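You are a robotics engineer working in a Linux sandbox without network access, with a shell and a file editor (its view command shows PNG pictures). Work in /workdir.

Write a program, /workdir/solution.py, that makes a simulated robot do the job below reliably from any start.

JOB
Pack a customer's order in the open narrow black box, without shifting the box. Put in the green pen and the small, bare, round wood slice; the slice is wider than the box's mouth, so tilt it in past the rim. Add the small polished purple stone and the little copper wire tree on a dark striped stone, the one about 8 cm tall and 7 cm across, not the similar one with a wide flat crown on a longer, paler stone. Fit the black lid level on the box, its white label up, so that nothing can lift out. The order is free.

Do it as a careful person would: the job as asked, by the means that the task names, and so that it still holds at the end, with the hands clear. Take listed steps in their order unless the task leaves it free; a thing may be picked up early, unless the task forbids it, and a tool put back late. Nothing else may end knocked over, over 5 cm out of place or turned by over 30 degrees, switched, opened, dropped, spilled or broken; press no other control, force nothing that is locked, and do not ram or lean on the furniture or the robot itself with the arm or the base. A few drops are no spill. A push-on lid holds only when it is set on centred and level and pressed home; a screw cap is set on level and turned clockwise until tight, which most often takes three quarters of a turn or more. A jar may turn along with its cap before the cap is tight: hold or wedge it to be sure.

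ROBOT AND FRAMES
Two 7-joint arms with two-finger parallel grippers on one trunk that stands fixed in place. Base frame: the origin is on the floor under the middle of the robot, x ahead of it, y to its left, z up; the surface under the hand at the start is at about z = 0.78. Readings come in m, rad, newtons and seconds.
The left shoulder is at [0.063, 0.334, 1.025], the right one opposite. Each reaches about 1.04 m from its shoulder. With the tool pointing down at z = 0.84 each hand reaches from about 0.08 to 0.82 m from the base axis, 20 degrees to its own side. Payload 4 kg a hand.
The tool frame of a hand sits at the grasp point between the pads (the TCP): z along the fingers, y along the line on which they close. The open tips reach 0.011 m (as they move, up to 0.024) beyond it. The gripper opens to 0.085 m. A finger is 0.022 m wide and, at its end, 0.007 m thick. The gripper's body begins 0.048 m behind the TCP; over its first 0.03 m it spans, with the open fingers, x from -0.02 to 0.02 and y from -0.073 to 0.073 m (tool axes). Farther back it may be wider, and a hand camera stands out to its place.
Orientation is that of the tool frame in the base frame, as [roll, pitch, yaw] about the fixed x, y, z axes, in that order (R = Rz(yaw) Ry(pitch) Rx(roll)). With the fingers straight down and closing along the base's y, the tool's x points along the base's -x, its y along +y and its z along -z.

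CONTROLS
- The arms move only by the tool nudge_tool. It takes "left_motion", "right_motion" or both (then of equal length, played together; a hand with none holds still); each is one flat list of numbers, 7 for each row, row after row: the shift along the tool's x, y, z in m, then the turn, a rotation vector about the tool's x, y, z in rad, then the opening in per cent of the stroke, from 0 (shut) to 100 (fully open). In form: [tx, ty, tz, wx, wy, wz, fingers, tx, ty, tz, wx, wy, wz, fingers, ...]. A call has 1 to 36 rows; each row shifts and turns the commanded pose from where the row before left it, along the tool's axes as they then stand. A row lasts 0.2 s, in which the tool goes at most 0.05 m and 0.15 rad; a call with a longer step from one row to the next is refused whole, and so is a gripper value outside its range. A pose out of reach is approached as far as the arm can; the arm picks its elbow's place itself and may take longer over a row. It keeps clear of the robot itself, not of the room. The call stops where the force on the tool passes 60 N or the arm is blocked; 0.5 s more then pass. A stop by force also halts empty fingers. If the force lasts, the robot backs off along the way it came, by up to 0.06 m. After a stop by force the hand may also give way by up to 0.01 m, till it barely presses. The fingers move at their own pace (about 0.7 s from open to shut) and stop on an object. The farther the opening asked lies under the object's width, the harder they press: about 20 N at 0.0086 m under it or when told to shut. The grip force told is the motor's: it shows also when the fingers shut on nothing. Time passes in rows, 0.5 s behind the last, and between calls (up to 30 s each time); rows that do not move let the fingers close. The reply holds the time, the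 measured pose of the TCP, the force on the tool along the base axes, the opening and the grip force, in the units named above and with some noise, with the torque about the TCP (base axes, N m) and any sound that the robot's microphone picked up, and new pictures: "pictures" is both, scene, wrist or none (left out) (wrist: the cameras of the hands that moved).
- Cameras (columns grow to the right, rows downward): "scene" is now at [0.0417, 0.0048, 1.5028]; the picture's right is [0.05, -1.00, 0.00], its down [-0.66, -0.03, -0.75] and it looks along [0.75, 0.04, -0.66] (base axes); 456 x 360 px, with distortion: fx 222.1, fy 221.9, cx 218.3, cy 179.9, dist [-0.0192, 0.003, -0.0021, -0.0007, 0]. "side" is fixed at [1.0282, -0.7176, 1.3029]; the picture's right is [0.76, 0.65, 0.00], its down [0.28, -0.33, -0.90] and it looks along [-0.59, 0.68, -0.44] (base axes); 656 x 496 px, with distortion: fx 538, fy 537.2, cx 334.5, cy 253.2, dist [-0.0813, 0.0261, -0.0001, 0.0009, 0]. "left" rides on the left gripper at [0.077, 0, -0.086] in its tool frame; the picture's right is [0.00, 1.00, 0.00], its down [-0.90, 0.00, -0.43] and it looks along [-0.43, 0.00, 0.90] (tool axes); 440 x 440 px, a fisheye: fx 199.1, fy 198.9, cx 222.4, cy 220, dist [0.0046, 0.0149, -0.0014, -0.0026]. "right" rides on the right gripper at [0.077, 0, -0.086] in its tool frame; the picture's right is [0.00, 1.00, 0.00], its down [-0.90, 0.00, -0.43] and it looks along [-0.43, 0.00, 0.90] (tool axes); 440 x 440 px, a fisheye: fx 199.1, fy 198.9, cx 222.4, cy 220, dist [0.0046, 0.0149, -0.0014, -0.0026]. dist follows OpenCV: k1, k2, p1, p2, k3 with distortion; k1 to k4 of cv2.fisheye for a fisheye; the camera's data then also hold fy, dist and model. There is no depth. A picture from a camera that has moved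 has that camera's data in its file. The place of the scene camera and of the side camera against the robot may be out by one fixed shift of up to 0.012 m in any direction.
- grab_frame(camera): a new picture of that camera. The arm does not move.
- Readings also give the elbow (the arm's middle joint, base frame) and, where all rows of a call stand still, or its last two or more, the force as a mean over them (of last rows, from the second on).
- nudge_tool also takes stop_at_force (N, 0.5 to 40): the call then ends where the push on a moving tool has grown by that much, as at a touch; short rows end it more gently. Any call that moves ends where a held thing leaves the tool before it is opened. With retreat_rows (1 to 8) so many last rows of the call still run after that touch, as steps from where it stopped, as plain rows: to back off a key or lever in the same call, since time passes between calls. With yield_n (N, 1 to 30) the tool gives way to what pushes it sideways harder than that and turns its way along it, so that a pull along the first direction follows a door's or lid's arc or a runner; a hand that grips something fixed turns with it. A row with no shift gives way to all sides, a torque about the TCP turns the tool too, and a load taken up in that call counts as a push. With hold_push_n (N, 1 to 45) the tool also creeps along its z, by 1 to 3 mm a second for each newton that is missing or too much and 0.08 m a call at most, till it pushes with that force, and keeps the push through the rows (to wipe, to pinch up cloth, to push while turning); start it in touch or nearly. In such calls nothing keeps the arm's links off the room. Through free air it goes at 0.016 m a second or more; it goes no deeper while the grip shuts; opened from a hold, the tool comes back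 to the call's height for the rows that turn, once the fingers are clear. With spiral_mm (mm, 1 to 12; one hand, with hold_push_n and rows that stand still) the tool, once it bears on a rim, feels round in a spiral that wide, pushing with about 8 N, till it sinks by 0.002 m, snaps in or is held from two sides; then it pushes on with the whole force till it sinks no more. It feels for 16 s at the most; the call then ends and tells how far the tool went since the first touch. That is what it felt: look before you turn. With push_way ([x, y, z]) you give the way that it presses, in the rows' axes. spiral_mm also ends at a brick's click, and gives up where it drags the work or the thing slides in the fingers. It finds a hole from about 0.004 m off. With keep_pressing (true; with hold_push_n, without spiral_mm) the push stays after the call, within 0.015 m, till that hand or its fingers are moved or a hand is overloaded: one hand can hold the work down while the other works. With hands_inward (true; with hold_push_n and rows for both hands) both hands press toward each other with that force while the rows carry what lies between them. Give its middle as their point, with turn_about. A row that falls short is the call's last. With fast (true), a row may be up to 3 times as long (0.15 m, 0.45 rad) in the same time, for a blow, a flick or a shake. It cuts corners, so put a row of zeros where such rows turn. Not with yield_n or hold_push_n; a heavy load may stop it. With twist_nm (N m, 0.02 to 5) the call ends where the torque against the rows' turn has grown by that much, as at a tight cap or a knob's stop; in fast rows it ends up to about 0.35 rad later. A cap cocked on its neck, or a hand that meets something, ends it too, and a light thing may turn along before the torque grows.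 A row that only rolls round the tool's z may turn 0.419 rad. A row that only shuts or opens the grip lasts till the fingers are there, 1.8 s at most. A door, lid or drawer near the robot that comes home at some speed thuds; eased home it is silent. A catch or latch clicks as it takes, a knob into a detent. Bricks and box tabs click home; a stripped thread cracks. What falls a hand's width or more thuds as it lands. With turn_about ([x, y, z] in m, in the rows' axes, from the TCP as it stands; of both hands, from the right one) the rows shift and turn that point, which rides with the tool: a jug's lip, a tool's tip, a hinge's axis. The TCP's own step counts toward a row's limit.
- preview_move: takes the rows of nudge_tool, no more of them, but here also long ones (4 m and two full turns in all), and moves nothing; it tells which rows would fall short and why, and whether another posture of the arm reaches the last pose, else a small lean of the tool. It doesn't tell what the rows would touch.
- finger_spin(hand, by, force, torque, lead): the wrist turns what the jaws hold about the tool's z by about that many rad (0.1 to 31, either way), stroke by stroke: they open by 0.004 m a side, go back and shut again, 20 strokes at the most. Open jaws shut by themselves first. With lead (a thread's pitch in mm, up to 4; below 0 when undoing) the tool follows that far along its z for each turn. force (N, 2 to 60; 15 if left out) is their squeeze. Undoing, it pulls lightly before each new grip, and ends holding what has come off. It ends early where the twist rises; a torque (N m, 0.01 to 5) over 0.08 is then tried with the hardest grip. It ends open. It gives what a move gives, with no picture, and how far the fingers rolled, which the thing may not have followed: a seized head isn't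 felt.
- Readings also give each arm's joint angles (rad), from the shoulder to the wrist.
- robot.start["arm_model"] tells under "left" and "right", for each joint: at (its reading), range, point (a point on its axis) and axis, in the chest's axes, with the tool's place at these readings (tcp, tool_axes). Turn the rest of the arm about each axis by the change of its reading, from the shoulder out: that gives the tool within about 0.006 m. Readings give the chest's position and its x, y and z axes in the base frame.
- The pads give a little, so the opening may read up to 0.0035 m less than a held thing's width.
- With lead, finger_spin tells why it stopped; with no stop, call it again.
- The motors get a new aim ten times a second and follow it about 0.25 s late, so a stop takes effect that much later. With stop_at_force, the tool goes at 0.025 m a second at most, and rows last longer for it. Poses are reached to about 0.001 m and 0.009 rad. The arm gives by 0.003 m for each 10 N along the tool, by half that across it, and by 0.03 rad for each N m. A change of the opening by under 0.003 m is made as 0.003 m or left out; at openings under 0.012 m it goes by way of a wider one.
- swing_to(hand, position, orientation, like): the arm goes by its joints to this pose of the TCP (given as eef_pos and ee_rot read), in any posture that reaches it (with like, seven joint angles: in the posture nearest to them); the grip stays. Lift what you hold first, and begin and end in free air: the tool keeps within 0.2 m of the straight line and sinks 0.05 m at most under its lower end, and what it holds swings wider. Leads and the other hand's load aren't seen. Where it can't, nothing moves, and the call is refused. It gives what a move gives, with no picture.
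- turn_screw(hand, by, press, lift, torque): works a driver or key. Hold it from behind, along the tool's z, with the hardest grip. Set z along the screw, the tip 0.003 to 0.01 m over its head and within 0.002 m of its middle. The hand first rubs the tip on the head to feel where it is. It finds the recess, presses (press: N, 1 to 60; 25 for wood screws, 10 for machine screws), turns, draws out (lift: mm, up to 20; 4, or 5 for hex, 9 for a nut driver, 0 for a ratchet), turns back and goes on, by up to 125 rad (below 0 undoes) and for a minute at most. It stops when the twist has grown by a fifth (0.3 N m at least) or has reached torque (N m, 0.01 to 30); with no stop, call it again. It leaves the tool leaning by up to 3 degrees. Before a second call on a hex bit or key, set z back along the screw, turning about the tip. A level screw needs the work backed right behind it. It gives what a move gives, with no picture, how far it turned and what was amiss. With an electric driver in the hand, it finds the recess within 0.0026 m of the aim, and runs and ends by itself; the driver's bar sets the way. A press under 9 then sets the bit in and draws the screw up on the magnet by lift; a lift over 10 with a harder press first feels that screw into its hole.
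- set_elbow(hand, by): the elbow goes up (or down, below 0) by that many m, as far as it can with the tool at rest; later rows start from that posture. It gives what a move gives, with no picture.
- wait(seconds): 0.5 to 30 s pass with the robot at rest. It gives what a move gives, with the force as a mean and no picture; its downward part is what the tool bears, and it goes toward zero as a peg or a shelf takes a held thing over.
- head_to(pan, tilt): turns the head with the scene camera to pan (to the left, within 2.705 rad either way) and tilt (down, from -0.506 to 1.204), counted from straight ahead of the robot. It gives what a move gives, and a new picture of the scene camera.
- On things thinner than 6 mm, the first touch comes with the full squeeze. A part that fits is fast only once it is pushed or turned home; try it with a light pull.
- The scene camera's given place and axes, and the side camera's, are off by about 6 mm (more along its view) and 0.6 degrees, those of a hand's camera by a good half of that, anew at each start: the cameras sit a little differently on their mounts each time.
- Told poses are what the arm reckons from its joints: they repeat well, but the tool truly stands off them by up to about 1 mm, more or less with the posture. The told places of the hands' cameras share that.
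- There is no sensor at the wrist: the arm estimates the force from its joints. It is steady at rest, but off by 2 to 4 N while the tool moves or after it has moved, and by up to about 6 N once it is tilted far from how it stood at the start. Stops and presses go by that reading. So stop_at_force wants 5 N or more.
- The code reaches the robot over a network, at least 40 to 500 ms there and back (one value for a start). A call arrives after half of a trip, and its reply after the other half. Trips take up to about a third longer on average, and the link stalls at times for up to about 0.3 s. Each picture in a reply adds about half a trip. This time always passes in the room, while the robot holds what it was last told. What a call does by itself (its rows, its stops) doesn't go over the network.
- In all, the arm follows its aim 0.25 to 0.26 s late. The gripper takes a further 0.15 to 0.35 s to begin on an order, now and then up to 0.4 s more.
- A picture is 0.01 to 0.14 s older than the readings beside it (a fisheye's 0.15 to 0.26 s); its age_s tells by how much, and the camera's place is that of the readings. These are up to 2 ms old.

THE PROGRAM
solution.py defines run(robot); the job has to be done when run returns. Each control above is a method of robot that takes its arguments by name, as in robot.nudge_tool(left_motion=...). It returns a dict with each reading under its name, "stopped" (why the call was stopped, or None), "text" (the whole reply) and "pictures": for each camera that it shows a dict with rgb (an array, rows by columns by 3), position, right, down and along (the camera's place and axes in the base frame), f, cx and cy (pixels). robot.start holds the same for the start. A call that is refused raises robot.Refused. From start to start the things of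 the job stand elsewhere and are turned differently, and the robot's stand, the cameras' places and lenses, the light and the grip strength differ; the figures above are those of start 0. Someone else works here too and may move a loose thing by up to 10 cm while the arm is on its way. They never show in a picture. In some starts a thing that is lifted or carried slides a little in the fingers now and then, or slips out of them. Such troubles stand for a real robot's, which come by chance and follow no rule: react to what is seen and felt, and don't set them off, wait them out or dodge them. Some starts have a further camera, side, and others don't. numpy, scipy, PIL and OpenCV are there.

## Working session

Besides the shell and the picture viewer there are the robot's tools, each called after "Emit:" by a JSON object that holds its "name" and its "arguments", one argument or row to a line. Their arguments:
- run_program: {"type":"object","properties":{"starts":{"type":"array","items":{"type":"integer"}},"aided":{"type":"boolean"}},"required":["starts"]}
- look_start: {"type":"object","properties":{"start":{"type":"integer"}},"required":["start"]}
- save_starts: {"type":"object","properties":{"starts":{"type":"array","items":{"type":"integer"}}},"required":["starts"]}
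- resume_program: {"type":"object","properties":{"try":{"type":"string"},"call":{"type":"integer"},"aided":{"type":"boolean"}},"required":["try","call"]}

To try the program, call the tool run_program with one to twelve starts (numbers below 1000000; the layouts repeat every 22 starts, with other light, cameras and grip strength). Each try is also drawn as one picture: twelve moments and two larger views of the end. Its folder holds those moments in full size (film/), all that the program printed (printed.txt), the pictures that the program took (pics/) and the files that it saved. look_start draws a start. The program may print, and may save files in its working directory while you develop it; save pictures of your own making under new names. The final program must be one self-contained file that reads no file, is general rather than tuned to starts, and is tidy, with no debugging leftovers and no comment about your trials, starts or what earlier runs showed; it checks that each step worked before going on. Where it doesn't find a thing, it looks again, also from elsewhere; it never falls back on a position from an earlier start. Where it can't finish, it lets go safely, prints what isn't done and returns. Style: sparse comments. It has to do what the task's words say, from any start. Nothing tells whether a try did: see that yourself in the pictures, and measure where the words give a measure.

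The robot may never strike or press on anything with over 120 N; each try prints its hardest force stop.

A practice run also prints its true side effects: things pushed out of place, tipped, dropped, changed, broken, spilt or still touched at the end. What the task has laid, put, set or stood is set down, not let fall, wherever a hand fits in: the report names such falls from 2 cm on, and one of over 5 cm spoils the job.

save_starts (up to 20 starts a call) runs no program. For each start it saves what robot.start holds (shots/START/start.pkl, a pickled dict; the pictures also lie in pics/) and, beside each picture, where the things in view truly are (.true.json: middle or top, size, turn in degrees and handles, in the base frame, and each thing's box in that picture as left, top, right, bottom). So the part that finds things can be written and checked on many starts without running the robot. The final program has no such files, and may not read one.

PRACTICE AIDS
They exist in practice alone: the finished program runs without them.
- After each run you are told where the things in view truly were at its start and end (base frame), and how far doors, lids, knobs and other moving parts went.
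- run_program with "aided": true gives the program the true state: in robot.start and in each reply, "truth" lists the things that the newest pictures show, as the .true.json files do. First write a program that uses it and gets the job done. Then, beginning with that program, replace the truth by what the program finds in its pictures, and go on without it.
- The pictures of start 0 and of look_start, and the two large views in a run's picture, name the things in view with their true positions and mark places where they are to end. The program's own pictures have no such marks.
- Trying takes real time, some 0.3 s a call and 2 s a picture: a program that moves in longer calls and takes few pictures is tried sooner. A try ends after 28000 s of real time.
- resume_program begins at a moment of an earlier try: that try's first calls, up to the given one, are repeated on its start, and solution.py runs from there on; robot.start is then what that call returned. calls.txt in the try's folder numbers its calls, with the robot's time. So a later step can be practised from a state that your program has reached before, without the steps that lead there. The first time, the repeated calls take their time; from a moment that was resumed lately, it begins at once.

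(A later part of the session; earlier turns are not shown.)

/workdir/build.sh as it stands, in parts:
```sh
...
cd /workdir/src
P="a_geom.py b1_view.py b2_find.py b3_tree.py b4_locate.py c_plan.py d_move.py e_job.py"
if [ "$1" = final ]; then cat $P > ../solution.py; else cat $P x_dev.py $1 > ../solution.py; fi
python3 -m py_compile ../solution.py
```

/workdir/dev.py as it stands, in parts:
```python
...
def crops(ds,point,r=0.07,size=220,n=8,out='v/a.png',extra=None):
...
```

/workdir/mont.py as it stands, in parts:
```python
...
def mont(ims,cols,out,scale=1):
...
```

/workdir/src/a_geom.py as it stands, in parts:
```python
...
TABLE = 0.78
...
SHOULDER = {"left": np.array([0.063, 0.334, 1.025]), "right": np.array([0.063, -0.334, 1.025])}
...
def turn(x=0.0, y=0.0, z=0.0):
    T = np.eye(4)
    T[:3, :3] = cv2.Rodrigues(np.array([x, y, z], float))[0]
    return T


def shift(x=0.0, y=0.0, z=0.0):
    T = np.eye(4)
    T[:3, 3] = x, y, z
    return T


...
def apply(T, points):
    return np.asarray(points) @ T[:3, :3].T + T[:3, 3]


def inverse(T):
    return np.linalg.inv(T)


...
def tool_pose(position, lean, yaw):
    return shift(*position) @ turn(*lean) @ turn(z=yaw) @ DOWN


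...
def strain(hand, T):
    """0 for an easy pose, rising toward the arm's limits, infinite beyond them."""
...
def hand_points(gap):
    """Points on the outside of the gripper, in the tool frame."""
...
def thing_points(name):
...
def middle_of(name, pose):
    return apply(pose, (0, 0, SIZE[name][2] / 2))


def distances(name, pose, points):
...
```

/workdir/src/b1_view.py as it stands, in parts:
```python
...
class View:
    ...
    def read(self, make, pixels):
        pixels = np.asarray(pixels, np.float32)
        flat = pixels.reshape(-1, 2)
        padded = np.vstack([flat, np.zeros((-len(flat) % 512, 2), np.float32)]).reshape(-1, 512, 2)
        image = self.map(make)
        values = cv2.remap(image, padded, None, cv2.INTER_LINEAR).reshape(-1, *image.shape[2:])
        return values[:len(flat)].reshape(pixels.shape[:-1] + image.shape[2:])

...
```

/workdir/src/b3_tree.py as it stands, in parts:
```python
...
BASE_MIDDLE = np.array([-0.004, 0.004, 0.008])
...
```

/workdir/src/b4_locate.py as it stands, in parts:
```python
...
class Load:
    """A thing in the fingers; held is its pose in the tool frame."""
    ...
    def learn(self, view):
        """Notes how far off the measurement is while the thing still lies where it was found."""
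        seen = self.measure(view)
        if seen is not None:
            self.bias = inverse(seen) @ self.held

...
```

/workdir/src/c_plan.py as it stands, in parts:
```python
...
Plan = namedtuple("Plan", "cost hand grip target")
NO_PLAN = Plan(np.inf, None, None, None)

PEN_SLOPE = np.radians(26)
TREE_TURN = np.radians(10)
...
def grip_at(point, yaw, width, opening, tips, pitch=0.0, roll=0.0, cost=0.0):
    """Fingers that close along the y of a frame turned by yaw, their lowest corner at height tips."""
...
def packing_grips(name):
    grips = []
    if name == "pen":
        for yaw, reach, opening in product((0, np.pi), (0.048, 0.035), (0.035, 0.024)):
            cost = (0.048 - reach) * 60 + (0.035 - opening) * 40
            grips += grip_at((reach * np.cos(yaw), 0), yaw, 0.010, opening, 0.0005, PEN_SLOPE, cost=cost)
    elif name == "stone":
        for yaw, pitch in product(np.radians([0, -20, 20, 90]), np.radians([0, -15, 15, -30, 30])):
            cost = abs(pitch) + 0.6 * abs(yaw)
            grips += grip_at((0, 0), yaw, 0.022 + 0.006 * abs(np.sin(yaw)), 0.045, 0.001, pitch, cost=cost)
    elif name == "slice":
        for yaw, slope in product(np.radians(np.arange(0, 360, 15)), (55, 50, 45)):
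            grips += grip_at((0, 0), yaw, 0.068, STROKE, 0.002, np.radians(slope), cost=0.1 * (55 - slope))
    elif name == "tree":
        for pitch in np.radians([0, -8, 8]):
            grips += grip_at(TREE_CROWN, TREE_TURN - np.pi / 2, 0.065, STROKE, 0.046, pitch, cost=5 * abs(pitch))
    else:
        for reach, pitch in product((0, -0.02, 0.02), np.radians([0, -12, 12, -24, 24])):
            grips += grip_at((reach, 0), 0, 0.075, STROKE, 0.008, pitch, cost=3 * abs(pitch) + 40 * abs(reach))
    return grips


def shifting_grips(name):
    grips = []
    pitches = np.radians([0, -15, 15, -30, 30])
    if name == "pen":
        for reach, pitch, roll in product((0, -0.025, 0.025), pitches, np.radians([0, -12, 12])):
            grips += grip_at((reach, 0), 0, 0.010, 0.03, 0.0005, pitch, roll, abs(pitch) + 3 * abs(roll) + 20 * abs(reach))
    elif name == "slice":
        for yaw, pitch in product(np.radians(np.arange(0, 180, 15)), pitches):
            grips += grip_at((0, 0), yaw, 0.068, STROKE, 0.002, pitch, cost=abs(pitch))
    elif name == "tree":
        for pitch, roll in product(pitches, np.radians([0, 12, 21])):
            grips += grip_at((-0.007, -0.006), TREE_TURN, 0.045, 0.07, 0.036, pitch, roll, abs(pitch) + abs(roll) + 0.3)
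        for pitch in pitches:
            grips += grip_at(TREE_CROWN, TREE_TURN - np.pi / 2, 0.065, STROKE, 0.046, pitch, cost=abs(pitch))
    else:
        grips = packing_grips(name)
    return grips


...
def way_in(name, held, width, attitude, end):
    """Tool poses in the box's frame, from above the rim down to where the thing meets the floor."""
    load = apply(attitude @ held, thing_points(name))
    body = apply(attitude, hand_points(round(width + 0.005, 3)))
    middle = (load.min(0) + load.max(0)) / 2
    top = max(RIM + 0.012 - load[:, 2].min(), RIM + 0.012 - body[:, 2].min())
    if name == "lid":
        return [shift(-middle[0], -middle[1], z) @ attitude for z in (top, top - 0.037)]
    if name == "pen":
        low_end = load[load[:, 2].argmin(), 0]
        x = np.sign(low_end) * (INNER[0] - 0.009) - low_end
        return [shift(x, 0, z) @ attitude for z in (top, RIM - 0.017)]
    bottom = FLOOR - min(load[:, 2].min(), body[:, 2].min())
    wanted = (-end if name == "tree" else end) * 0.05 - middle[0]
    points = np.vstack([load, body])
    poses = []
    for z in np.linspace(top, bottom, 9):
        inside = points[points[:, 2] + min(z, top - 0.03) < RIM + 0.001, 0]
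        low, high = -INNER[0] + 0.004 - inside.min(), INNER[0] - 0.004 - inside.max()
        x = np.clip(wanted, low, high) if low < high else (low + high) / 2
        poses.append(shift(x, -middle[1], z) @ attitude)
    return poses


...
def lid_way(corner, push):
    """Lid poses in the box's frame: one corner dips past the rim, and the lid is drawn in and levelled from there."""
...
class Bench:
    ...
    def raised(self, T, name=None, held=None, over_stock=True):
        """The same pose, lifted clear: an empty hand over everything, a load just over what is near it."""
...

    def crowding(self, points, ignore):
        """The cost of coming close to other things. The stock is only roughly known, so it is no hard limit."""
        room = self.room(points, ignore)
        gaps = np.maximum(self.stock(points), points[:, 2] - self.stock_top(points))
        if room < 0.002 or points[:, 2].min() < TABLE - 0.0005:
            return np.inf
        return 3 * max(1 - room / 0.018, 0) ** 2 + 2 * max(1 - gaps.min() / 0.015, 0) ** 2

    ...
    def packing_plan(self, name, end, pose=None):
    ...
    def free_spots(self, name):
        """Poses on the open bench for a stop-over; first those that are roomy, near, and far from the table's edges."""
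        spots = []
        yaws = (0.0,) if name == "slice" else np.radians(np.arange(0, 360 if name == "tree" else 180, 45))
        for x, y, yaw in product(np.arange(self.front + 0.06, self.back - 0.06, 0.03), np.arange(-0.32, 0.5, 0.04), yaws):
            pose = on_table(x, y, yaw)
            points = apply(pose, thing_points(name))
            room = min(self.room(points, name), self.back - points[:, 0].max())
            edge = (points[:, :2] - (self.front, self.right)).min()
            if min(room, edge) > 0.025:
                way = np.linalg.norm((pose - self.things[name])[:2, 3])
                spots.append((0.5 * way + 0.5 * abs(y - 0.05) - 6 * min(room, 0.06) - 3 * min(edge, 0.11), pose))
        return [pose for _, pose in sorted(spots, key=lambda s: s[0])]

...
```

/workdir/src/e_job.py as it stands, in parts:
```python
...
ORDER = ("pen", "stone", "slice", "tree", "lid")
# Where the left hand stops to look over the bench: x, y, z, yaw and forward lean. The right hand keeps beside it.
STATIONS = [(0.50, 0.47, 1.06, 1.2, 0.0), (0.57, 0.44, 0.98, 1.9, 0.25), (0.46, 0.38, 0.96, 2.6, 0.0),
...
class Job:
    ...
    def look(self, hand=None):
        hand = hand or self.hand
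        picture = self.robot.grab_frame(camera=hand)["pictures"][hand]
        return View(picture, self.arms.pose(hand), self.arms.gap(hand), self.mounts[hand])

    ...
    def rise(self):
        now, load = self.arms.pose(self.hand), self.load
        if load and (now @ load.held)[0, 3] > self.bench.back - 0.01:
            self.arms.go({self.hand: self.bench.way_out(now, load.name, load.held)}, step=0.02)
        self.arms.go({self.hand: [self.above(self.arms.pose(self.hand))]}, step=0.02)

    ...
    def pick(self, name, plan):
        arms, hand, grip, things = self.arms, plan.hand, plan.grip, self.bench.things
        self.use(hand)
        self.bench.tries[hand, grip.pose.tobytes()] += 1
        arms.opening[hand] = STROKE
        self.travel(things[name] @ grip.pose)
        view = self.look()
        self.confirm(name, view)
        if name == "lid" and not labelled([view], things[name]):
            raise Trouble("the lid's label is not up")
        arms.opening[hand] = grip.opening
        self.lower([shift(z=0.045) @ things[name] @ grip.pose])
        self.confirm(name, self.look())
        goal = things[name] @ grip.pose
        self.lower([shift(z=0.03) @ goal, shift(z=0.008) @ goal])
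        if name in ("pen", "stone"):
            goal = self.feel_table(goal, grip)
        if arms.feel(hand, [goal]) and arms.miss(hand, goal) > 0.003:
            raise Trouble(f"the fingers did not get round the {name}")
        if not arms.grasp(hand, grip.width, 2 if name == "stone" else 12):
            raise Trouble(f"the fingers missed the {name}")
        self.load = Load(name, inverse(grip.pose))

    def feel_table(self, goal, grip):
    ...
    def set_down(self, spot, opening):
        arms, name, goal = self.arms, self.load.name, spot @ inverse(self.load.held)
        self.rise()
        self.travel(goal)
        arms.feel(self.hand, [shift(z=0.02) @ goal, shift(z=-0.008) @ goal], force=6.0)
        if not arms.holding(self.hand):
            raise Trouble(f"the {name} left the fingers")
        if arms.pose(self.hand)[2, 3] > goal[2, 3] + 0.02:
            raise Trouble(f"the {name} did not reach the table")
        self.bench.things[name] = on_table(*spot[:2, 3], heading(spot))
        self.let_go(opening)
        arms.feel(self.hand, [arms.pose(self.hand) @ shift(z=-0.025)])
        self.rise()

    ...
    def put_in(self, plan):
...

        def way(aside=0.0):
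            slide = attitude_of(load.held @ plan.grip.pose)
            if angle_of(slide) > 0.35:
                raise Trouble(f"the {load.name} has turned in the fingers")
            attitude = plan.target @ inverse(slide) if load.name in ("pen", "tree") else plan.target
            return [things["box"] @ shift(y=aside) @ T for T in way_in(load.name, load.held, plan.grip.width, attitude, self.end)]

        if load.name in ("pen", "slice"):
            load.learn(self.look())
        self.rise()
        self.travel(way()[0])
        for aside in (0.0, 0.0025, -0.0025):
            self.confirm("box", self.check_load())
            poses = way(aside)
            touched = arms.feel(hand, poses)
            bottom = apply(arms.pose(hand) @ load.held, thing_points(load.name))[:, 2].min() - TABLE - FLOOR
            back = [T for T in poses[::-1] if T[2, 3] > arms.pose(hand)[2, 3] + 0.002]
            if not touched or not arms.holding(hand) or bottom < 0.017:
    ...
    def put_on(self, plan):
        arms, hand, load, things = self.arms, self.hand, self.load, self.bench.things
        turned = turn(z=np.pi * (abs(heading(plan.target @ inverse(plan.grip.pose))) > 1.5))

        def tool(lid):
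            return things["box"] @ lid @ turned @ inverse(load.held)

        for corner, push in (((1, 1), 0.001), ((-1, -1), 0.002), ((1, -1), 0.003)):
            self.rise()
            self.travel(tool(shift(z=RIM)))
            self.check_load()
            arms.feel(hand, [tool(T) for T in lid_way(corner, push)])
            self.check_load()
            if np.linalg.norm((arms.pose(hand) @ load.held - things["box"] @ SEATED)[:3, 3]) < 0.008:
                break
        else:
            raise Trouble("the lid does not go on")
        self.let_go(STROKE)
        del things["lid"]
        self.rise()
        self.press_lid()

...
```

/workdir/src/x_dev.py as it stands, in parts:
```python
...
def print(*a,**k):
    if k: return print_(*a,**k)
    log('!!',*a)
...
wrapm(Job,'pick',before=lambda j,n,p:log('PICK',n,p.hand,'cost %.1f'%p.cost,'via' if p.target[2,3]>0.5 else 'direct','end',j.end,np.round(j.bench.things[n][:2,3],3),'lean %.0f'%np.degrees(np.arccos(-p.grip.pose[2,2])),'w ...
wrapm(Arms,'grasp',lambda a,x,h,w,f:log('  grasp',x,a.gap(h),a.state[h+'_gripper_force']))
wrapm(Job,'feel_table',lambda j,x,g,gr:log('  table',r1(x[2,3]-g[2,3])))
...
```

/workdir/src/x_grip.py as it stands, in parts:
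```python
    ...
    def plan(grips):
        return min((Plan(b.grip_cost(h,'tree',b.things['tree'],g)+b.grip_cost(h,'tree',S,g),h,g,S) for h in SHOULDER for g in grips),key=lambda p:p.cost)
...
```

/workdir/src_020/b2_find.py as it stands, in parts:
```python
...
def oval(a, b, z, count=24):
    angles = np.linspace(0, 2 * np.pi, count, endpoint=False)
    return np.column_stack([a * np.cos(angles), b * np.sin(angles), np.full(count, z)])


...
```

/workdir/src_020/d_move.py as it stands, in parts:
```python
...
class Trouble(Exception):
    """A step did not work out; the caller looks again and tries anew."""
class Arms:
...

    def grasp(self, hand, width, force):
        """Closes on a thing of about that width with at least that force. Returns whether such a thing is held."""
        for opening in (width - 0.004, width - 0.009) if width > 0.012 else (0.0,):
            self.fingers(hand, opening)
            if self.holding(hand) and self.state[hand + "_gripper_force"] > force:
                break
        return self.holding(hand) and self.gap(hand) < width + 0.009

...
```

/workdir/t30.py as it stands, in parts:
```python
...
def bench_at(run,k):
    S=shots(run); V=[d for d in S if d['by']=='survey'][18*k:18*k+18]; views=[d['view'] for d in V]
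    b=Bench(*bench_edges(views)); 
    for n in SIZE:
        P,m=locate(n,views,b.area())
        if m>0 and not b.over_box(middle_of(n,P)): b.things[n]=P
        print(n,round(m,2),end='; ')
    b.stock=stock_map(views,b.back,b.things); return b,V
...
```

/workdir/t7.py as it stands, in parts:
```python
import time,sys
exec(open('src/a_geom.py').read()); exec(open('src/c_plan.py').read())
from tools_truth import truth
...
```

```bash
cd /workdir && cat src/b2_find.py src/b3_tree.py; cat t30.py ev.py lg.sh dev.py
```

```text
# ---------------------------------------------------------------- finding plain shapes

def ramp(value, low, high):
    return np.clip((value - low) / (high - low), 0, 1)


def ratio(view, over, under):
    smooth = blur(view.rgb, 0.6) + 12
    return np.log(smooth[..., over] / smooth[..., under])


def green(view):
    return ramp(ratio(view, 1, 0), -0.1, 0.25) * ramp(ratio(view, 1, 2), 0.05, 0.2)


def purple(view):
    return ramp(ratio(view, 2, 1), 0.03, 0.25)


def pale(view):
    cream = np.interp(ratio(view, 1, 2), [0.0, 0.06, 0.45, 0.6], [0, 1, 1, 0])
    return cream * ramp(ratio(view, 0, 1), 0.32, 0.22) * ramp(view.rgb[..., 1], 70, 120)


def black(view):
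    return ramp(ratio(view, 0, 1), 0.33, 0.17) * ramp(view.rgb[..., 1], 165, 125)


def bare_table(view):
    return ramp(ratio(view, 0, 1) - ratio(view, 1, 2), -0.02, 0.12)


def oval(a, b, z, count=24):
    angles = np.linspace(0, 2 * np.pi, count, endpoint=False)
    return np.column_stack([a * np.cos(angles), b * np.sin(angles), np.full(count, z)])


def cuboid(name):
    length, width, height = SIZE[name]
    return np.array(list(product((-length / 2, length / 2), (-width / 2, width / 2), (0, height))))


# tint: how much a pixel looks like the thing; height: of its plainest section; corners: of the part that has the tint.
Look = namedtuple("Look", "tint height corners")
LOOKS = {
    "box": Look(black, RIM, cuboid("box")),
    "lid": Look(black, 0.028, cuboid("lid")),
    "pen": Look(green, 0.005, np.vstack([oval(0.0052, 0.0052, x, 12)[:, ::-1] for x in (-0.062, 0.02)]) + (0, 0.001, 0.005)),
    "stone": Look(purple, 0.007, np.vstack([oval(0.0138 * k, 0.011 * k, z)
                                            for k, z in ((0.6, 0.001), (0.9, 0.004), (1, 0.007), (0.9, 0.01), (0.6, 0.013))])),
    "slice": Look(pale, 0.014, oval(0.032, 0.032, 0.014, 48)),
}


def mosaic(views, make, xs, ys, z):
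    """The mean of a map over the views on a level plane, the nearer views counting more, and their weight."""
    points = plane(xs, ys, z)
    total, weight = np.zeros((2, len(xs), len(ys)), np.float32)
    for view in views:
        values, shown = view.sample(make, points)
        distance = np.linalg.norm(points - view.pose[:3, 3], axis=-1)
        share = shown * ramp((view.pose[2, 3] - z) / distance, 0.3, 0.8) ** 2 * (0.25 / distance) ** 2
        total += share * values
        weight += share
    return total / (weight + 1e-3), weight


def bench_edges(views):
    """The front and right edges of the work table, and the joint behind which the stock stands."""
    xs, ys = np.arange(0.2, 0.95, 0.002), np.arange(-0.7, 0.6, 0.002)
    table = mosaic(views, bare_table, xs, ys, TABLE)[0]
    light = mosaic(views, grain, xs, ys, TABLE)[0]
    middle = abs(ys - 0.1) < 0.4

    def step(profile):
        return np.convolve(profile, np.repeat([1.0, -1.0], 12), "valid").argmax() + 12

    front = step(np.median(table[:, middle], 1))
    back = front + 60 + np.median(light[front + 60:, middle], 1).argmin()
    return xs[front], xs[back], ys[step(np.median(table[front:back], 0))]


def candidates(name, views, area, count=4):
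    """Poses within the area (x from, x to, y from, y to) at which the thing's section fits its tint best."""
    tint, height, corners = LOOKS[name]
    pitch = 0.002 if name in ("pen", "stone") else 0.003
    radius = int(np.linalg.norm(corners[:, :2], axis=1).max() / pitch) + 6
    xs, ys = (np.arange(low - radius * pitch, high + radius * pitch, pitch) for low, high in (area[:2], area[2:]))
    values, weight = mosaic(views, tint, xs, ys, TABLE + height)
    yaws = np.radians({"slice": [0], "stone": range(0, 180, 30), "pen": range(0, 360, 6)}.get(name, range(0, 180, 5)))
    scores = []
    for yaw in yaws:
        inside = np.zeros((2 * radius + 1,) * 2, np.float32)
        hull = cv2.convexHull(np.int32((apply(turn(z=yaw), corners)[:, 1::-1] / pitch + radius) * 16))
        cv2.fillConvexPoly(inside, hull, 1, shift=4)
        around = cv2.dilate(inside, cv2.getStructuringElement(cv2.MORPH_ELLIPSE, (9, 9))) - inside
        scores.append(cv2.matchTemplate(values, inside / inside.sum() - around / around.sum(), cv2.TM_CCORR))
    scores, found = np.array(scores), []
    for _ in range(count):
        k, i, j = np.unravel_index(scores.argmax(), scores.shape)
        if scores[k, i, j] < 0.15:
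            break
        found.append(on_table(xs[i + radius], ys[j + radius], yaws[k]))
        scores[:, max(i - 10, 0):i + 11, max(j - 10, 0):j + 11] = 0
    return found


def outline(view, pose, corners):
    """Points along the outline of a convex shape, in its own frame, and the outward directions in the picture."""
    seen = apply(inverse(view.pose) @ pose, corners)
    toward = unit(seen.mean(0))
    right = unit(np.cross([0, 1, 0], toward))
    flat = seen @ np.transpose([right, np.cross(toward, right)]) / np.maximum(seen @ toward, 0.01)[:, None]
    loop = cv2.convexHull(np.float32(flat), returnPoints=False).ravel()
    lengths = np.linalg.norm(flat[np.roll(loop, -1)] - flat[loop], axis=1) * view.focal[0]
    run = np.append(0, np.cumsum(lengths))
    stations = np.arange(1.0, run[-1], 2.5)
    side = np.searchsorted(run, stations) - 1
    along = (corners[np.roll(loop, -1)] - corners[loop])[side]
    points = corners[loop][side] + along * ((stations - run[side]) / lengths[side])[:, None]
    tangent = unit(view.project(apply(pose, points + 0.01 * along)) - view.project(apply(pose, points)))
    return points, tangent[:, ::-1] * (1, -1)


def edges(view, pose, look, reach):
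    """For each point of the outline that is in view: the nearest edge at which the thing's tint ends."""
    points, normals = outline(view, pose, look.corners)
    steps = np.arange(-reach - 2, reach + 2.1, 0.5)
    pixels = view.project(apply(pose, points))[:, None] + normals[:, None] * steps[:, None]
    shown = view.read(open_view, pixels[:, len(steps) // 2]) > 0.99
    tint, rgb = view.read(look.tint, pixels), np.sqrt(view.read(colour, pixels) + 10)
    change = np.linalg.norm(rgb[:, 5:-3] - rgb[:, 3:-5], axis=-1)
    ending = ramp(tint[:, :-8] - tint[:, 8:], 0.1, 0.5)
    best = np.clip((change * ending * (1 - 0.4 * (steps[4:-4] / reach) ** 2)).argmax(1), 1, change.shape[1] - 2)
    rows = np.arange(len(points))
    before, peak, after = (change[rows, best + d] for d in (-1, 0, 1))
    offset = steps[4:-4][best] + 0.5 * np.clip((after - before) / np.maximum(4 * peak - 2 * (before + after), 1e-3), -1, 1)
    good = shown & (ending[rows, best] > 0.3) & (peak > 0.25)
    found = pixels[:, len(steps) // 2] + normals * offset[:, None]
    return (view, points[good], normals[good], found[good]), shown.sum()


def fit_outline(look, views, place, slack):
    """Finds the move for which place(move, view) puts the thing's outline on its edges; also the share that fits."""
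    def misfit(move):
        gaps = [((view.project(apply(place(move, view), points)) - found) * normals).sum(1) + 1000 * move[-1]
                for view, points, normals, found in marks]
        return np.concatenate(gaps + [move[:-1] / slack, 3000 * move[-1:]])

    move = np.zeros(len(slack) + 1)
    for reach in (8, 5, 3, 2):
        marks, shown = zip(*(edges(view, place(move, view), look, reach) for view in views))
        move = least_squares(misfit, move, loss="cauchy", f_scale=reach / 4, x_scale=0.001, max_nfev=12).x
    return move, (abs(misfit(move)[:-len(move)]) < 1.2).sum() / (sum(shown) + 10)


def showing(views, point, count):
    """The views that show a point best: from near, from above and clear of the fingers."""
    def merit(view):
        way = view.pose[:3, 3] - point
        return view.sample(colour, point + oval(0.03, 0.03, 0, 8))[1].mean() * way[2] / np.linalg.norm(way) ** 3

    return [view for view in sorted(views, key=merit, reverse=True)[:count] if merit(view) > 0]


# ---------------------------------------------------------------- finding the tree

# The striped stone, from a point inside it: its radius in mm for every 20 degrees round and 16 degrees up,
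# and its shade for every 6 degrees round and, from 48 degrees up, every 4 degrees down.
BASE_MIDDLE = np.array([-0.004, 0.004, 0.008])
BASE_RADII = """
29 28 30 30 26 24 25 26 27 31 33 31 29 27 27 27 29 32
27 27 28 27 24 23 23 24 25 28 30 29 25 24 26 26 26 27
24 25 26 24 22 21 21 21 23 25 28 27 25 24 26 26 24 24
25 25 24 23 21 20 20 20 22 26 29 31 29 28 29 28 25 24"""
BASE_SHADES = """
899988888998878999999999987789999999898888888888888888888888
889988888888889999999989998878999999998899888888878888888788
788867888878888887777766788887999999999999887888877787888777
667788788789765553223222346887899999999999877887767677777778
778788766677413310011221223477889999999888877787668766776677
453258775233346631111232466435888889988888776687768876543222
211124351256678875211356778764457888888887544566546752222111
312122111477777887644666667777545668877765323665324422555555
222356226666555776556653225777776666555555434666434225778777
110135568633111344234420001346775667765666653344344346566552
321001257400000111000000000013432347742344322333333223122223
542000001111211222100000000111102224321111224544444322344555
641011100122322222211110001111112332222222235654445544566555"""
# The copper crown as balls: x, y, z and radius.
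CROWN = np.array([(-16, -2, 59, 13), (-7, -16, 55, 10), (-2, -2, 61, 15), (11, 3, 66, 14), (22, 7, 67, 12)]) / 1000
# A fallen tree lies about level on any of its sides, its stone toward -x and its crown over the origin.
FALLEN = [shift(-0.062, 0, 0.025) @ turn(y=np.pi / 2) @ turn(z=roll) for roll in np.radians(np.arange(0, 360, 24))]


@lru_cache(maxsize=None)
def base_surface():
    """Points on the tree's stone, with their outward directions and shades."""
    radii = np.array([row.split() for row in BASE_RADII.strip().splitlines()], float) / 1000
    shades = np.array([list(row) for row in BASE_SHADES.split()], float).ravel()
    around, up = (a.ravel() for a in np.meshgrid(np.arange(0.0, 360, 6), np.arange(48.0, -1, -4)))
    radius = map_coordinates(np.column_stack([radii, radii[:, 0]]), [up / 16, around / 20], order=1)
    outward = Rotation.from_euler("yz", np.column_stack([-up, around]), degrees=True).apply([1, 0, 0])
    return BASE_MIDDLE + outward * radius[:, None], outward, shades


def shade(view):
    return np.log(view.rgb[..., 1] + 20)


def grey(view):
    return ramp(ratio(view, 0, 1), 0.32, 0.16)


def copper(view):
    brightness = np.log(view.rgb.sum(2) + 60)
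    roughness = blur(np.sqrt(abs(brightness - blur(brightness, 1.5))), 1.3) ** 2
    return ramp(roughness, 0.015, 0.05) * ramp(blur(ratio(view, 0, 1), 1.0), 0.13, 0.26)


class TreeProbe:
    """The points of the tree that one view shows, for poses near the given one."""

    def __init__(self, view, pose, every=1):
        points, outward, shades = (a[::every] for a in base_surface())
        eye = apply(inverse(pose), view.pose[:3, 3])

        def beside(spots, balls):
            sight, offset = unit(spots - eye)[:, None], balls[:, :3] - spots[:, None]
            return (np.linalg.norm(np.cross(offset, sight), axis=-1) - balls[:, 3]).min(1)

        def shown(spots):
            return view.sample(colour, apply(pose, spots))[1]

        weight = ramp(outward @ unit(eye), 0.1, 0.5) * ramp(beside(points, CROWN), 0, 0.004) * shown(points)
        across = unit(np.cross(eye, [0.01, 0, 1]))
        ring = oval(1, 1, 0, 12)[:, :2] @ [across, np.cross(unit(eye), across)]
        inner, outer = (np.vstack([ball[:3] + ring * (ball[3] + margin) for ball in CROWN]) for margin in (-0.004, 0.005))
        outer = outer[(beside(outer, CROWN) > 0.004) & (beside(outer, np.array([[*BASE_MIDDLE, 0.034]])) > 0)]
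        parts = points[weight > 0], inner[shown(inner)], outer[shown(outer)]
        self.view, self.points, self.cuts = view, np.vstack(parts), np.cumsum([len(p) for p in parts[:2]])
        self.amount = weight.sum() * every
        self.weight = weight[weight > 0] / max(weight.sum(), 1e-6)
        self.shades = shades[weight > 0] - shades[weight > 0] @ self.weight

    def scores(self, poses):
        """How well stripes, grey stone and copper crown fit each pose, from about 0 to 1."""
        points = self.points @ poses[:, :3, :3].transpose(0, 2, 1) + poses[:, None, :3, 3]
        base, inner, outer = np.split(self.view.project(points.astype(np.float32)), self.cuts, axis=1)
        seen = self.view.read(shade, base)
        seen = seen - (seen @ self.weight)[:, None]
        spread = (seen ** 2 @ self.weight + 0.01) * (self.shades ** 2 @ self.weight + 0.5)
        stripes = seen @ (self.shades * self.weight) / np.sqrt(spread)
        crown = sum(share * self.view.read(copper, part).sum(1) / (part.shape[1] + 1)
                    for share, part in ((1.0, inner), (-0.6, outer)) if part.size)
        return 0.6 * stripes + 0.15 * self.view.read(grey, base) @ self.weight + 0.3 * crown


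def tree_scores(probes, poses):
    """poses holds a stack of poses for each probe."""
    shares = [min(probe.amount, 150) for probe in probes]
    return sum(s * p.scores(np.array(T)) for s, p, T in zip(shares, probes, poses) if s > 5) / (sum(shares) + 5)


def fit_tree(views, place, slack):
    """Finds the move for which place(move, view) fits the tree best; also its score."""
    move, score = np.zeros(len(slack)), 0.0
    around = np.array([way for way in product((0, -1, 1), repeat=len(slack)) if np.count_nonzero(way) <= 3])
    for step in (0.003, 0.0015, 0.0007, 0.0003):
        probes = [TreeProbe(view, place(move, view)) for view in views]
        for _ in range(6):
            moves = move + step * around
            scores = tree_scores(probes, [[place(m, view) for m in moves] for view in views])
            scores = scores - 0.001 * ((moves / slack) ** 2).sum(1)
            move, score = moves[scores.argmax()], scores.max()
            if scores.argmax() == 0:
                break
    return move, score


def tree_candidates(views, area, rests, count):
    """The likeliest poses of a tree in one of these rests, among places that show something coppery near something grey."""
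    xs, ys = (np.arange(low - 0.02, high + 0.02, 0.004) for low, high in (area[:2], area[2:]))
    crown, base = apply(rests[0], [(0, 0, 0.062), (0, 0, 0.018)])
    crowns, bases = (blur(mosaic(views, tint, xs, ys, TABLE + z)[0], 2.5) for tint, z in ((copper, crown[2]), (grey, base[2])))
    yaws = np.radians(np.arange(0, 360, 20 if upright(rests[0]) else 12))
    beside = np.array([np.roll(bases, -np.int32((apply(turn(z=yaw), base)[:2] / 0.004).round()), (0, 1)) for yaw in yaws])
    likely = crowns * (beside.max(0) + 0.1) * np.interp(xs[-1] - xs, [0, 0.15], [0.2, 1])[:, None]
    offsets = np.array([shift(x, y) for x, y in product(np.arange(-0.016, 0.017, 0.004), repeat=2)])
    found = []
    for _ in range(count):
        i, j = np.unravel_index(likely.argmax(), likely.shape)
        if likely[i, j] < 0.06:
            break
        likely[max(i - 7, 0):i + 8, max(j - 7, 0):j + 8] = 0
        near = showing(views, np.array([xs[i], ys[j], TABLE + 0.03]), 4)
        for yaw, rest in product(yaws[beside[:, i, j] >= 0.7 * beside[:, i, j].max()], rests):
            poses = offsets @ on_table(xs[i], ys[j], yaw) @ rest
            probes = [TreeProbe(view, poses[len(poses) // 2], every=2) for view in near]
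            scores = np.atleast_1d(tree_scores(probes, [poses] * len(near)))
            found.append((scores.max(), poses[scores.argmax()]))
    return [pose for _, pose in sorted(found, key=lambda f: -f[0])[:count]]
from dev import *
def bench_at(run,k):
    S=shots(run); V=[d for d in S if d['by']=='survey'][18*k:18*k+18]; views=[d['view'] for d in V]
    b=Bench(*bench_edges(views)); 
    for n in SIZE:
        P,m=locate(n,views,b.area())
        if m>0 and not b.over_box(middle_of(n,P)): b.things[n]=P
        print(n,round(m,2),end='; ')
    b.stock=stock_map(views,b.back,b.things); return b,V
if __name__=='__main__':
  ims=[]
  for run,k,n in (('022_start14',2,'tree'),('021_start9',2,'tree'),('022_start1',2,'stone')):
    b,V=bench_at(run,k); T=b.things[n]; print(run,np.round(T,2),b.front,b.back)
    if n=='tree':
      for sl in np.radians([70,80,90]):
        g,rest=righting_grip(T,sl); P=T@g.pose
        for h in SHOULDER:
            pts=apply(P,np.vstack([hand_points(g.opening),hand_points(round(g.width,3))]))
            print(h,'%.1f %.1f'%(strain(h,P),strain(h,b.raised(P))),np.round(posture(h,P),2),'room %.3f'%b.room(pts,n),'low %.3f'%(pts[:,2].min()-TABLE),'crowd %.1f'%b.crowding(pts,n))
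    c=middle_of(n,T); near=sorted(V,key=lambda d:np.linalg.norm(d['view'].pose[:2,3]-c[:2]))[:3]
    ims+=crops(near,c,r=0.14,size=400)
  mont(ims,3,'v/a.png')
import sys,glob,re
for d in sorted(glob.glob(f'runs/{sys.argv[1]}_start*'),key=lambda p:int(p.split('start')[1])):
    L=open(d+'/log.txt').read().splitlines(); print('==',d)
    for l in L:
        if re.search(r'!!|ROLL|SWING|REACH|Error|NOT SEEN|sound|False',l): print('  ',l[:150])
    print('   picks',' '.join(re.sub(r'.*PICK (\w+) (\w)\w+ cost (\S+) (\w).*',r'\1:\2\3\4',l) for l in L if 'PICK' in l))
    print('   rel',' '.join(re.sub(r'.*release (\w+) bottom (\S+).*',r'\1:\2',l) for l in L if 'release' in l))
    c=[l for l in L if '  in [' in l]
    if c: print('  ',re.sub(r'.*?\] ','',c[-1],count=1)[:230])
#!/bin/bash
# compact log: lg.sh RUN [starts]
for d in runs/$1_start${2:-*}; do echo "== $d"; grep -vE '  see [a-z]+ True|  table |grasp True|  first q|in_box [a-z]+ True|  in \[' $d/log.txt | sed -E "s/survey \[[^]]*\]/survey/; s/; the commanded.*//; s/true off//" | cut -c1-${W:-150}; done
import pickle,glob,time,os,sys
from mont import mont
for f in ['a_geom','b1_view','b2_find','b3_tree','b4_locate','c_plan']:
    if os.path.exists(f'src/{f}.py'): exec(compile(open(f'src/{f}.py').read(),f'src/{f}.py','exec'))
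from tools_truth import truth
NAMES={'black packing box':'box','black packing box lid':'lid','pen':'pen','tumbled amethyst':'stone','small wood slice':'slice','little copper tree':'tree'}
SURVEYS={int(p.split('start')[1][:-8]):p for p in glob.glob('runs/01[34]_start*/log.pkl')}
def true_poses(s):
    return {NAMES[n]:on_table(*t['centre'][:2],np.radians(t['yaw']+(90 if 'box' in n else 0))) for n,t in truth(s%22).items() if n in NAMES}
def survey(s,cal=True):
    S=pickle.load(open(SURVEYS[s],'rb')); m={h:np.zeros(6) for h in SHOULDER}
    if cal and os.path.exists(f'cal/{s}.npy'):
        c=np.load(f'cal/{s}.npy'); m['left'][:]=c[0]; m['right'][:]=c[1]
    return [View(d,d['tool'],d['gap'],m[d['cam']]) for d in S],m
def err(T,U,period=2*np.pi):
    d=(inverse(U)@T); a=(heading(d)+period/2)%period-period/2
    return np.round([d[0,3]*1000,d[1,3]*1000,np.degrees(a)],1)
def shots(run):
    S=pickle.load(open(f'runs/{run}/log.pkl','rb'))
    return [Shot(d) for d in S]
class Shot(dict):
    def __missing__(d,k):
        if k!='view': raise KeyError(k)
        return View(d,d['tool'],d['gap'],d['mount'])
def show(ds,n=4,out='v/a.png',scale=1,draw=True):
    ims=[]
    for d in ds:
        im=cv2.resize(d['rgb'],None,fx=scale,fy=scale,interpolation=cv2.INTER_CUBIC); v=d['view']
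        if draw and d['load'] in LOOKS:
            for p in v.project(apply(v.tool@d['held'],LOOKS[d['load']].corners)): cv2.circle(im,tuple(((p+.5)*scale).astype(int)),1,(255,0,255),-1)
        cv2.putText(im,'%d %s'%(d['call'],d['by']),(4,14),0,0.45,(255,255,0),1); ims.append(im)
    mont(ims,n,out)
def crops(ds,point,r=0.07,size=220,n=8,out='v/a.png',extra=None):
    ims=[]
    for d in ds:
        v=d['view']; p=point(d) if callable(point) else np.array(point); c=v.project(p); s=r*v.focal[0]/np.linalg.norm(p-v.pose[:3,3]); k=size/2/s
        im=cv2.warpAffine(d['rgb'],np.array([[k,0,size/2-k*c[0]],[0,k,size/2-k*c[1]]]),(size,size),flags=cv2.INTER_CUBIC)
        for q,col in (extra(d) if extra else []):
            for x in v.project(q): cv2.circle(im,tuple(((x-c)*k+size/2).astype(int)),1,col,-1)
        cv2.putText(im,'%d'%d['call'],(4,14),0,0.45,(255,255,0),1); ims.append(im)
    mont(ims,n,out); return ims
```

```bash
cd /workdir && cp -r src src_022 && python3 - <<'EOF'
import re
def sub(f,a,b,n=1):
    s=open('src/'+f).read(); assert s.count(a)>=1,(f,a); open('src/'+f,'w').write(s.replace(a,b) if n==0 else s.replace(a,b,n))
# grip force
sub('d_move.py','''    def grasp(self, hand, width, force):
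        """Closes on a thing of about that width with at least that force. Returns whether such a thing is held."""
        for opening in (width - 0.004, width - 0.009) if width > 0.012 else (0.0,):
''','''    def grasp(self, hand, width, squeeze, force):
        """Closes on a thing of about that width with at least that force. Returns whether such a thing is held."""
        for opening in (width - squeeze, width - 2.2 * squeeze) if width > 0.012 else (0.0,):
''')
sub('e_job.py','''        if not arms.grasp(hand, grip.width, 2 if name == "stone" else 12):
            raise Trouble(f"the fingers missed the {name}")
        self.load = Load(name, inverse(grip.pose))
''','''        if not arms.grasp(hand, grip.width, *FIRMNESS[name]):
            raise Trouble(f"the fingers missed the {name}")
        self.load = Load(name, inverse(grip.pose))
        if name in ("pen", "slice", "lid"):
            self.load.learn(self.look())
''')
sub('e_job.py','''        if load.name in ("pen", "slice"):
            load.learn(self.look())
        self.rise()''','''        self.rise()''')
sub('e_job.py','''# Where the left hand stops''','''# How far under a thing's width the fingers are sent, and the least force that will do. A hard grip would dent the lid.
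FIRMNESS = {"pen": (0.01, 12), "stone": (0.004, 2), "slice": (0.004, 12), "tree": (0.004, 12), "lid": (0.003, 3)}
# Where the left hand stops''')
sub('d_move.py','''for opening in (width - squeeze, width - 2.2 * squeeze) if width > 0.012 else (0.0,):''','''for opening in (width - squeeze, width - 2.2 * squeeze):''')
sub('x_dev.py',"lambda a,x,h,w,f:","lambda a,x,h,w,s,f:")
sub('e_job.py','''        for corner, push in (((1, 1), 0.001), ((-1, -1), 0.002), ((1, -1), 0.003)):
''','''        corners = sorted(product((1, -1), repeat=2), key=lambda corner: strain(hand, tool(lid_way(corner, 0.0)[0])))
        for corner, push in zip(corners, (0.001, 0.002, 0.003)):
''')
sub('c_plan.py','''    if name == "lid":
        return [shift(-middle[0], -middle[1], z) @ attitude for z in (top, top - 0.037)]
''','''    if name == "lid":
        return [shift(-middle[0], -middle[1], z) @ attitude for z in (top, top - 0.037)]
''')
# stone grips
sub('c_plan.py','''        for yaw, pitch in product(np.radians([0, -20, 20, 90]), np.radians([0, -15, 15, -30, 30])):
            cost = abs(pitch) + 0.6 * abs(yaw)
            grips += grip_at((0, 0), yaw, 0.022 + 0.006 * abs(np.sin(yaw)), 0.045, 0.001, pitch, cost=cost)
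''','''        for yaw, aside, pitch in product(np.radians(np.arange(-67.5, 91, 22.5)), (0, -0.005, 0.005), PITCHES):
            cost = abs(pitch) + 0.6 * abs(yaw) + np.sin(2 * yaw) ** 4 + 250 * abs(aside)
            point = aside * np.cos(yaw), aside * np.sin(yaw)
            grips += grip_at(point, yaw, 0.022 + 0.006 * np.sin(yaw) ** 2, 0.045, 0.001, pitch, cost=cost)
''')
sub('c_plan.py','''    pitches = np.radians([0, -15, 15, -30, 30])
''','')
s=open('src/c_plan.py').read().replace('pitches','PITCHES').replace('PEN_SLOPE = ','PITCHES = np.radians([0, -15, 15, -30, 30])\nPEN_SLOPE = ',1); open('src/c_plan.py','w').write(s)
sub('c_plan.py','''    def crowding(self, points, ignore):''','''    def margins(self, points, ignore):
        """How far the points keep from other things and the stock, and from the table's edges."""
        return min(self.room(points, ignore), self.back - points[:, 0].max()), (points[:, :2] - (self.front, self.right)).min()

    def crowding(self, points, ignore):''')
sub('c_plan.py','''            points = apply(pose, thing_points(name))
            room = min(self.room(points, name), self.back - points[:, 0].max())
            edge = (points[:, :2] - (self.front, self.right)).min()
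''','''            room, edge = self.margins(apply(pose, thing_points(name)), name)
''')
open('src/c_plan.py','a').write('''
    def free_lanes(self, name):
        """Directions and lengths by which the thing could slide without meeting anything, each with a cost; the best first."""
        points, lanes = apply(self.things[name], thing_points(name)), []
        for angle, length in product(np.radians(np.arange(0, 360, 10)), (0.04, 0.07, 0.1, 0.14)):
            slid = [apply(turn(z=angle) @ shift(x) @ turn(z=-angle), points) for x in np.linspace(0, length, 8)]
            rooms, edges = np.transpose([self.margins(p, name) for p in slid])
            if rooms.min() > min(rooms[0], 0.01) - 0.001 and edges.min() > min(edges[0], 0.04) - 0.001:
                cost = 8 * length - 60 * min(rooms[-1], 0.05) - 100 * min(rooms[2] - rooms[0], 0.01) - 15 * min(edges[-1], 0.08)
                lanes.append((cost, angle, length))
        return sorted(lanes)

    def shoving_plan(self, name):
        """A stroke of the shut fingers that pushes the thing out of a tight spot. Its target is the stroke's two ends."""
        pose, body = self.things[name], hand_points(0.0)
        aim = apply(pose, BASE_MIDDLE) if name == "tree" else middle_of(name, pose)
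        leans = [np.zeros(3), *oval(0.25, 0.25, 0, 8), *oval(0.5, 0.5, 0, 8)]
        best = NO_PLAN
        for (gain, angle, length), lean, yaw in product(self.free_lanes(name), leans, np.arange(4) * np.pi / 2):
            cost = gain + 2 * np.linalg.norm(lean)
            if cost >= best.cost:
                continue
            attitude = tool_pose(np.zeros(3), lean, angle + yaw)
            lift = TABLE + 0.003 - apply(attitude, body)[:, 2].min()
            line = (shift(aim[0] - d * np.cos(angle), aim[1] - d * np.sin(angle), lift) @ attitude for d in np.arange(0.02, 0.2, 0.005))
            start = next((T for T in line if distances(name, pose, apply(T, body)).min() > 0.004), None)
            if start is None:
                continue
            stroke = [shift(d * np.cos(angle), d * np.sin(angle)) @ start for d in np.linspace(0, length + 0.01, 4)]
            for hand in SHOULDER:
                total = cost + strain(hand, stroke[0]) + strain(hand, stroke[-1])
                if total < best.cost:
                    total += strain(hand, self.raised(start)) + self.crowding(np.vstack([apply(T, body) for T in stroke]), name)
                    best = min(best, Plan(total, hand, None, stroke[::3]), key=lambda plan: plan.cost)
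        return best
''')
EOF
cat > t31.py <<'EOF'
from t30 import *
ims=[]
for run,k,n in (('022_start14',2,'tree'),('021_start9',2,'tree'),('022_start1',2,'stone')):
    b,V=bench_at(run,k); t=time.time(); p=b.packing_plan(n,1); t1=time.time(); q=b.shoving_plan(n); t2=time.time()
    print('\n',run,'direct',p.cost,'%.1fs'%(t1-t),'shove',q.cost,q.hand,'%.1fs'%(t2-t1),[np.round(T[:3,3],3) for T in q.target or []],q.target and np.round(q.target[0][:3,2],2))
    c=middle_of(n,b.things[n]); near=sorted(V,key=lambda d:np.linalg.norm(d['view'].pose[:2,3]-c[:2]))[:3]
    tips=hand_points(0.0); tips=tips[tips[:,2]>-0.03]
    ims+=crops(near,c,r=0.16,size=400,extra=lambda d:[(apply(T,tips),col) for T,col in zip(q.target or [],((255,0,255),(0,255,255)))])
mont(ims,3,'v/a.png')
EOF
python3 t31.py
```

```text
box 0.23; lid 0.33; pen -0.16; stone -1.0; slice 0.21; tree 0.22; 
 022_start14 direct inf 0.0s shove 1.0976210497168708 right 5.3s [array([0.578, 0.05 , 0.81 ]), array([0.625, 0.067, 0.81 ])] [-0.    0.25 -0.97]
box 0.22; lid 0.33; pen 0.3; stone 0.32; slice 0.26; tree 0.2; 
 021_start9 direct inf 0.0s shove -4.358411270957666 left 3.1s [array([0.525, 0.022, 0.808]), array([0.544, 0.13 , 0.808])] [-0.  0. -1.]
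box 0.28; lid 0.27; pen 0.31; stone 0.3; slice 0.27; tree 0.23; 
 022_start1 direct 4.718360669618114 0.2s shove inf None 6.1s [] None
```

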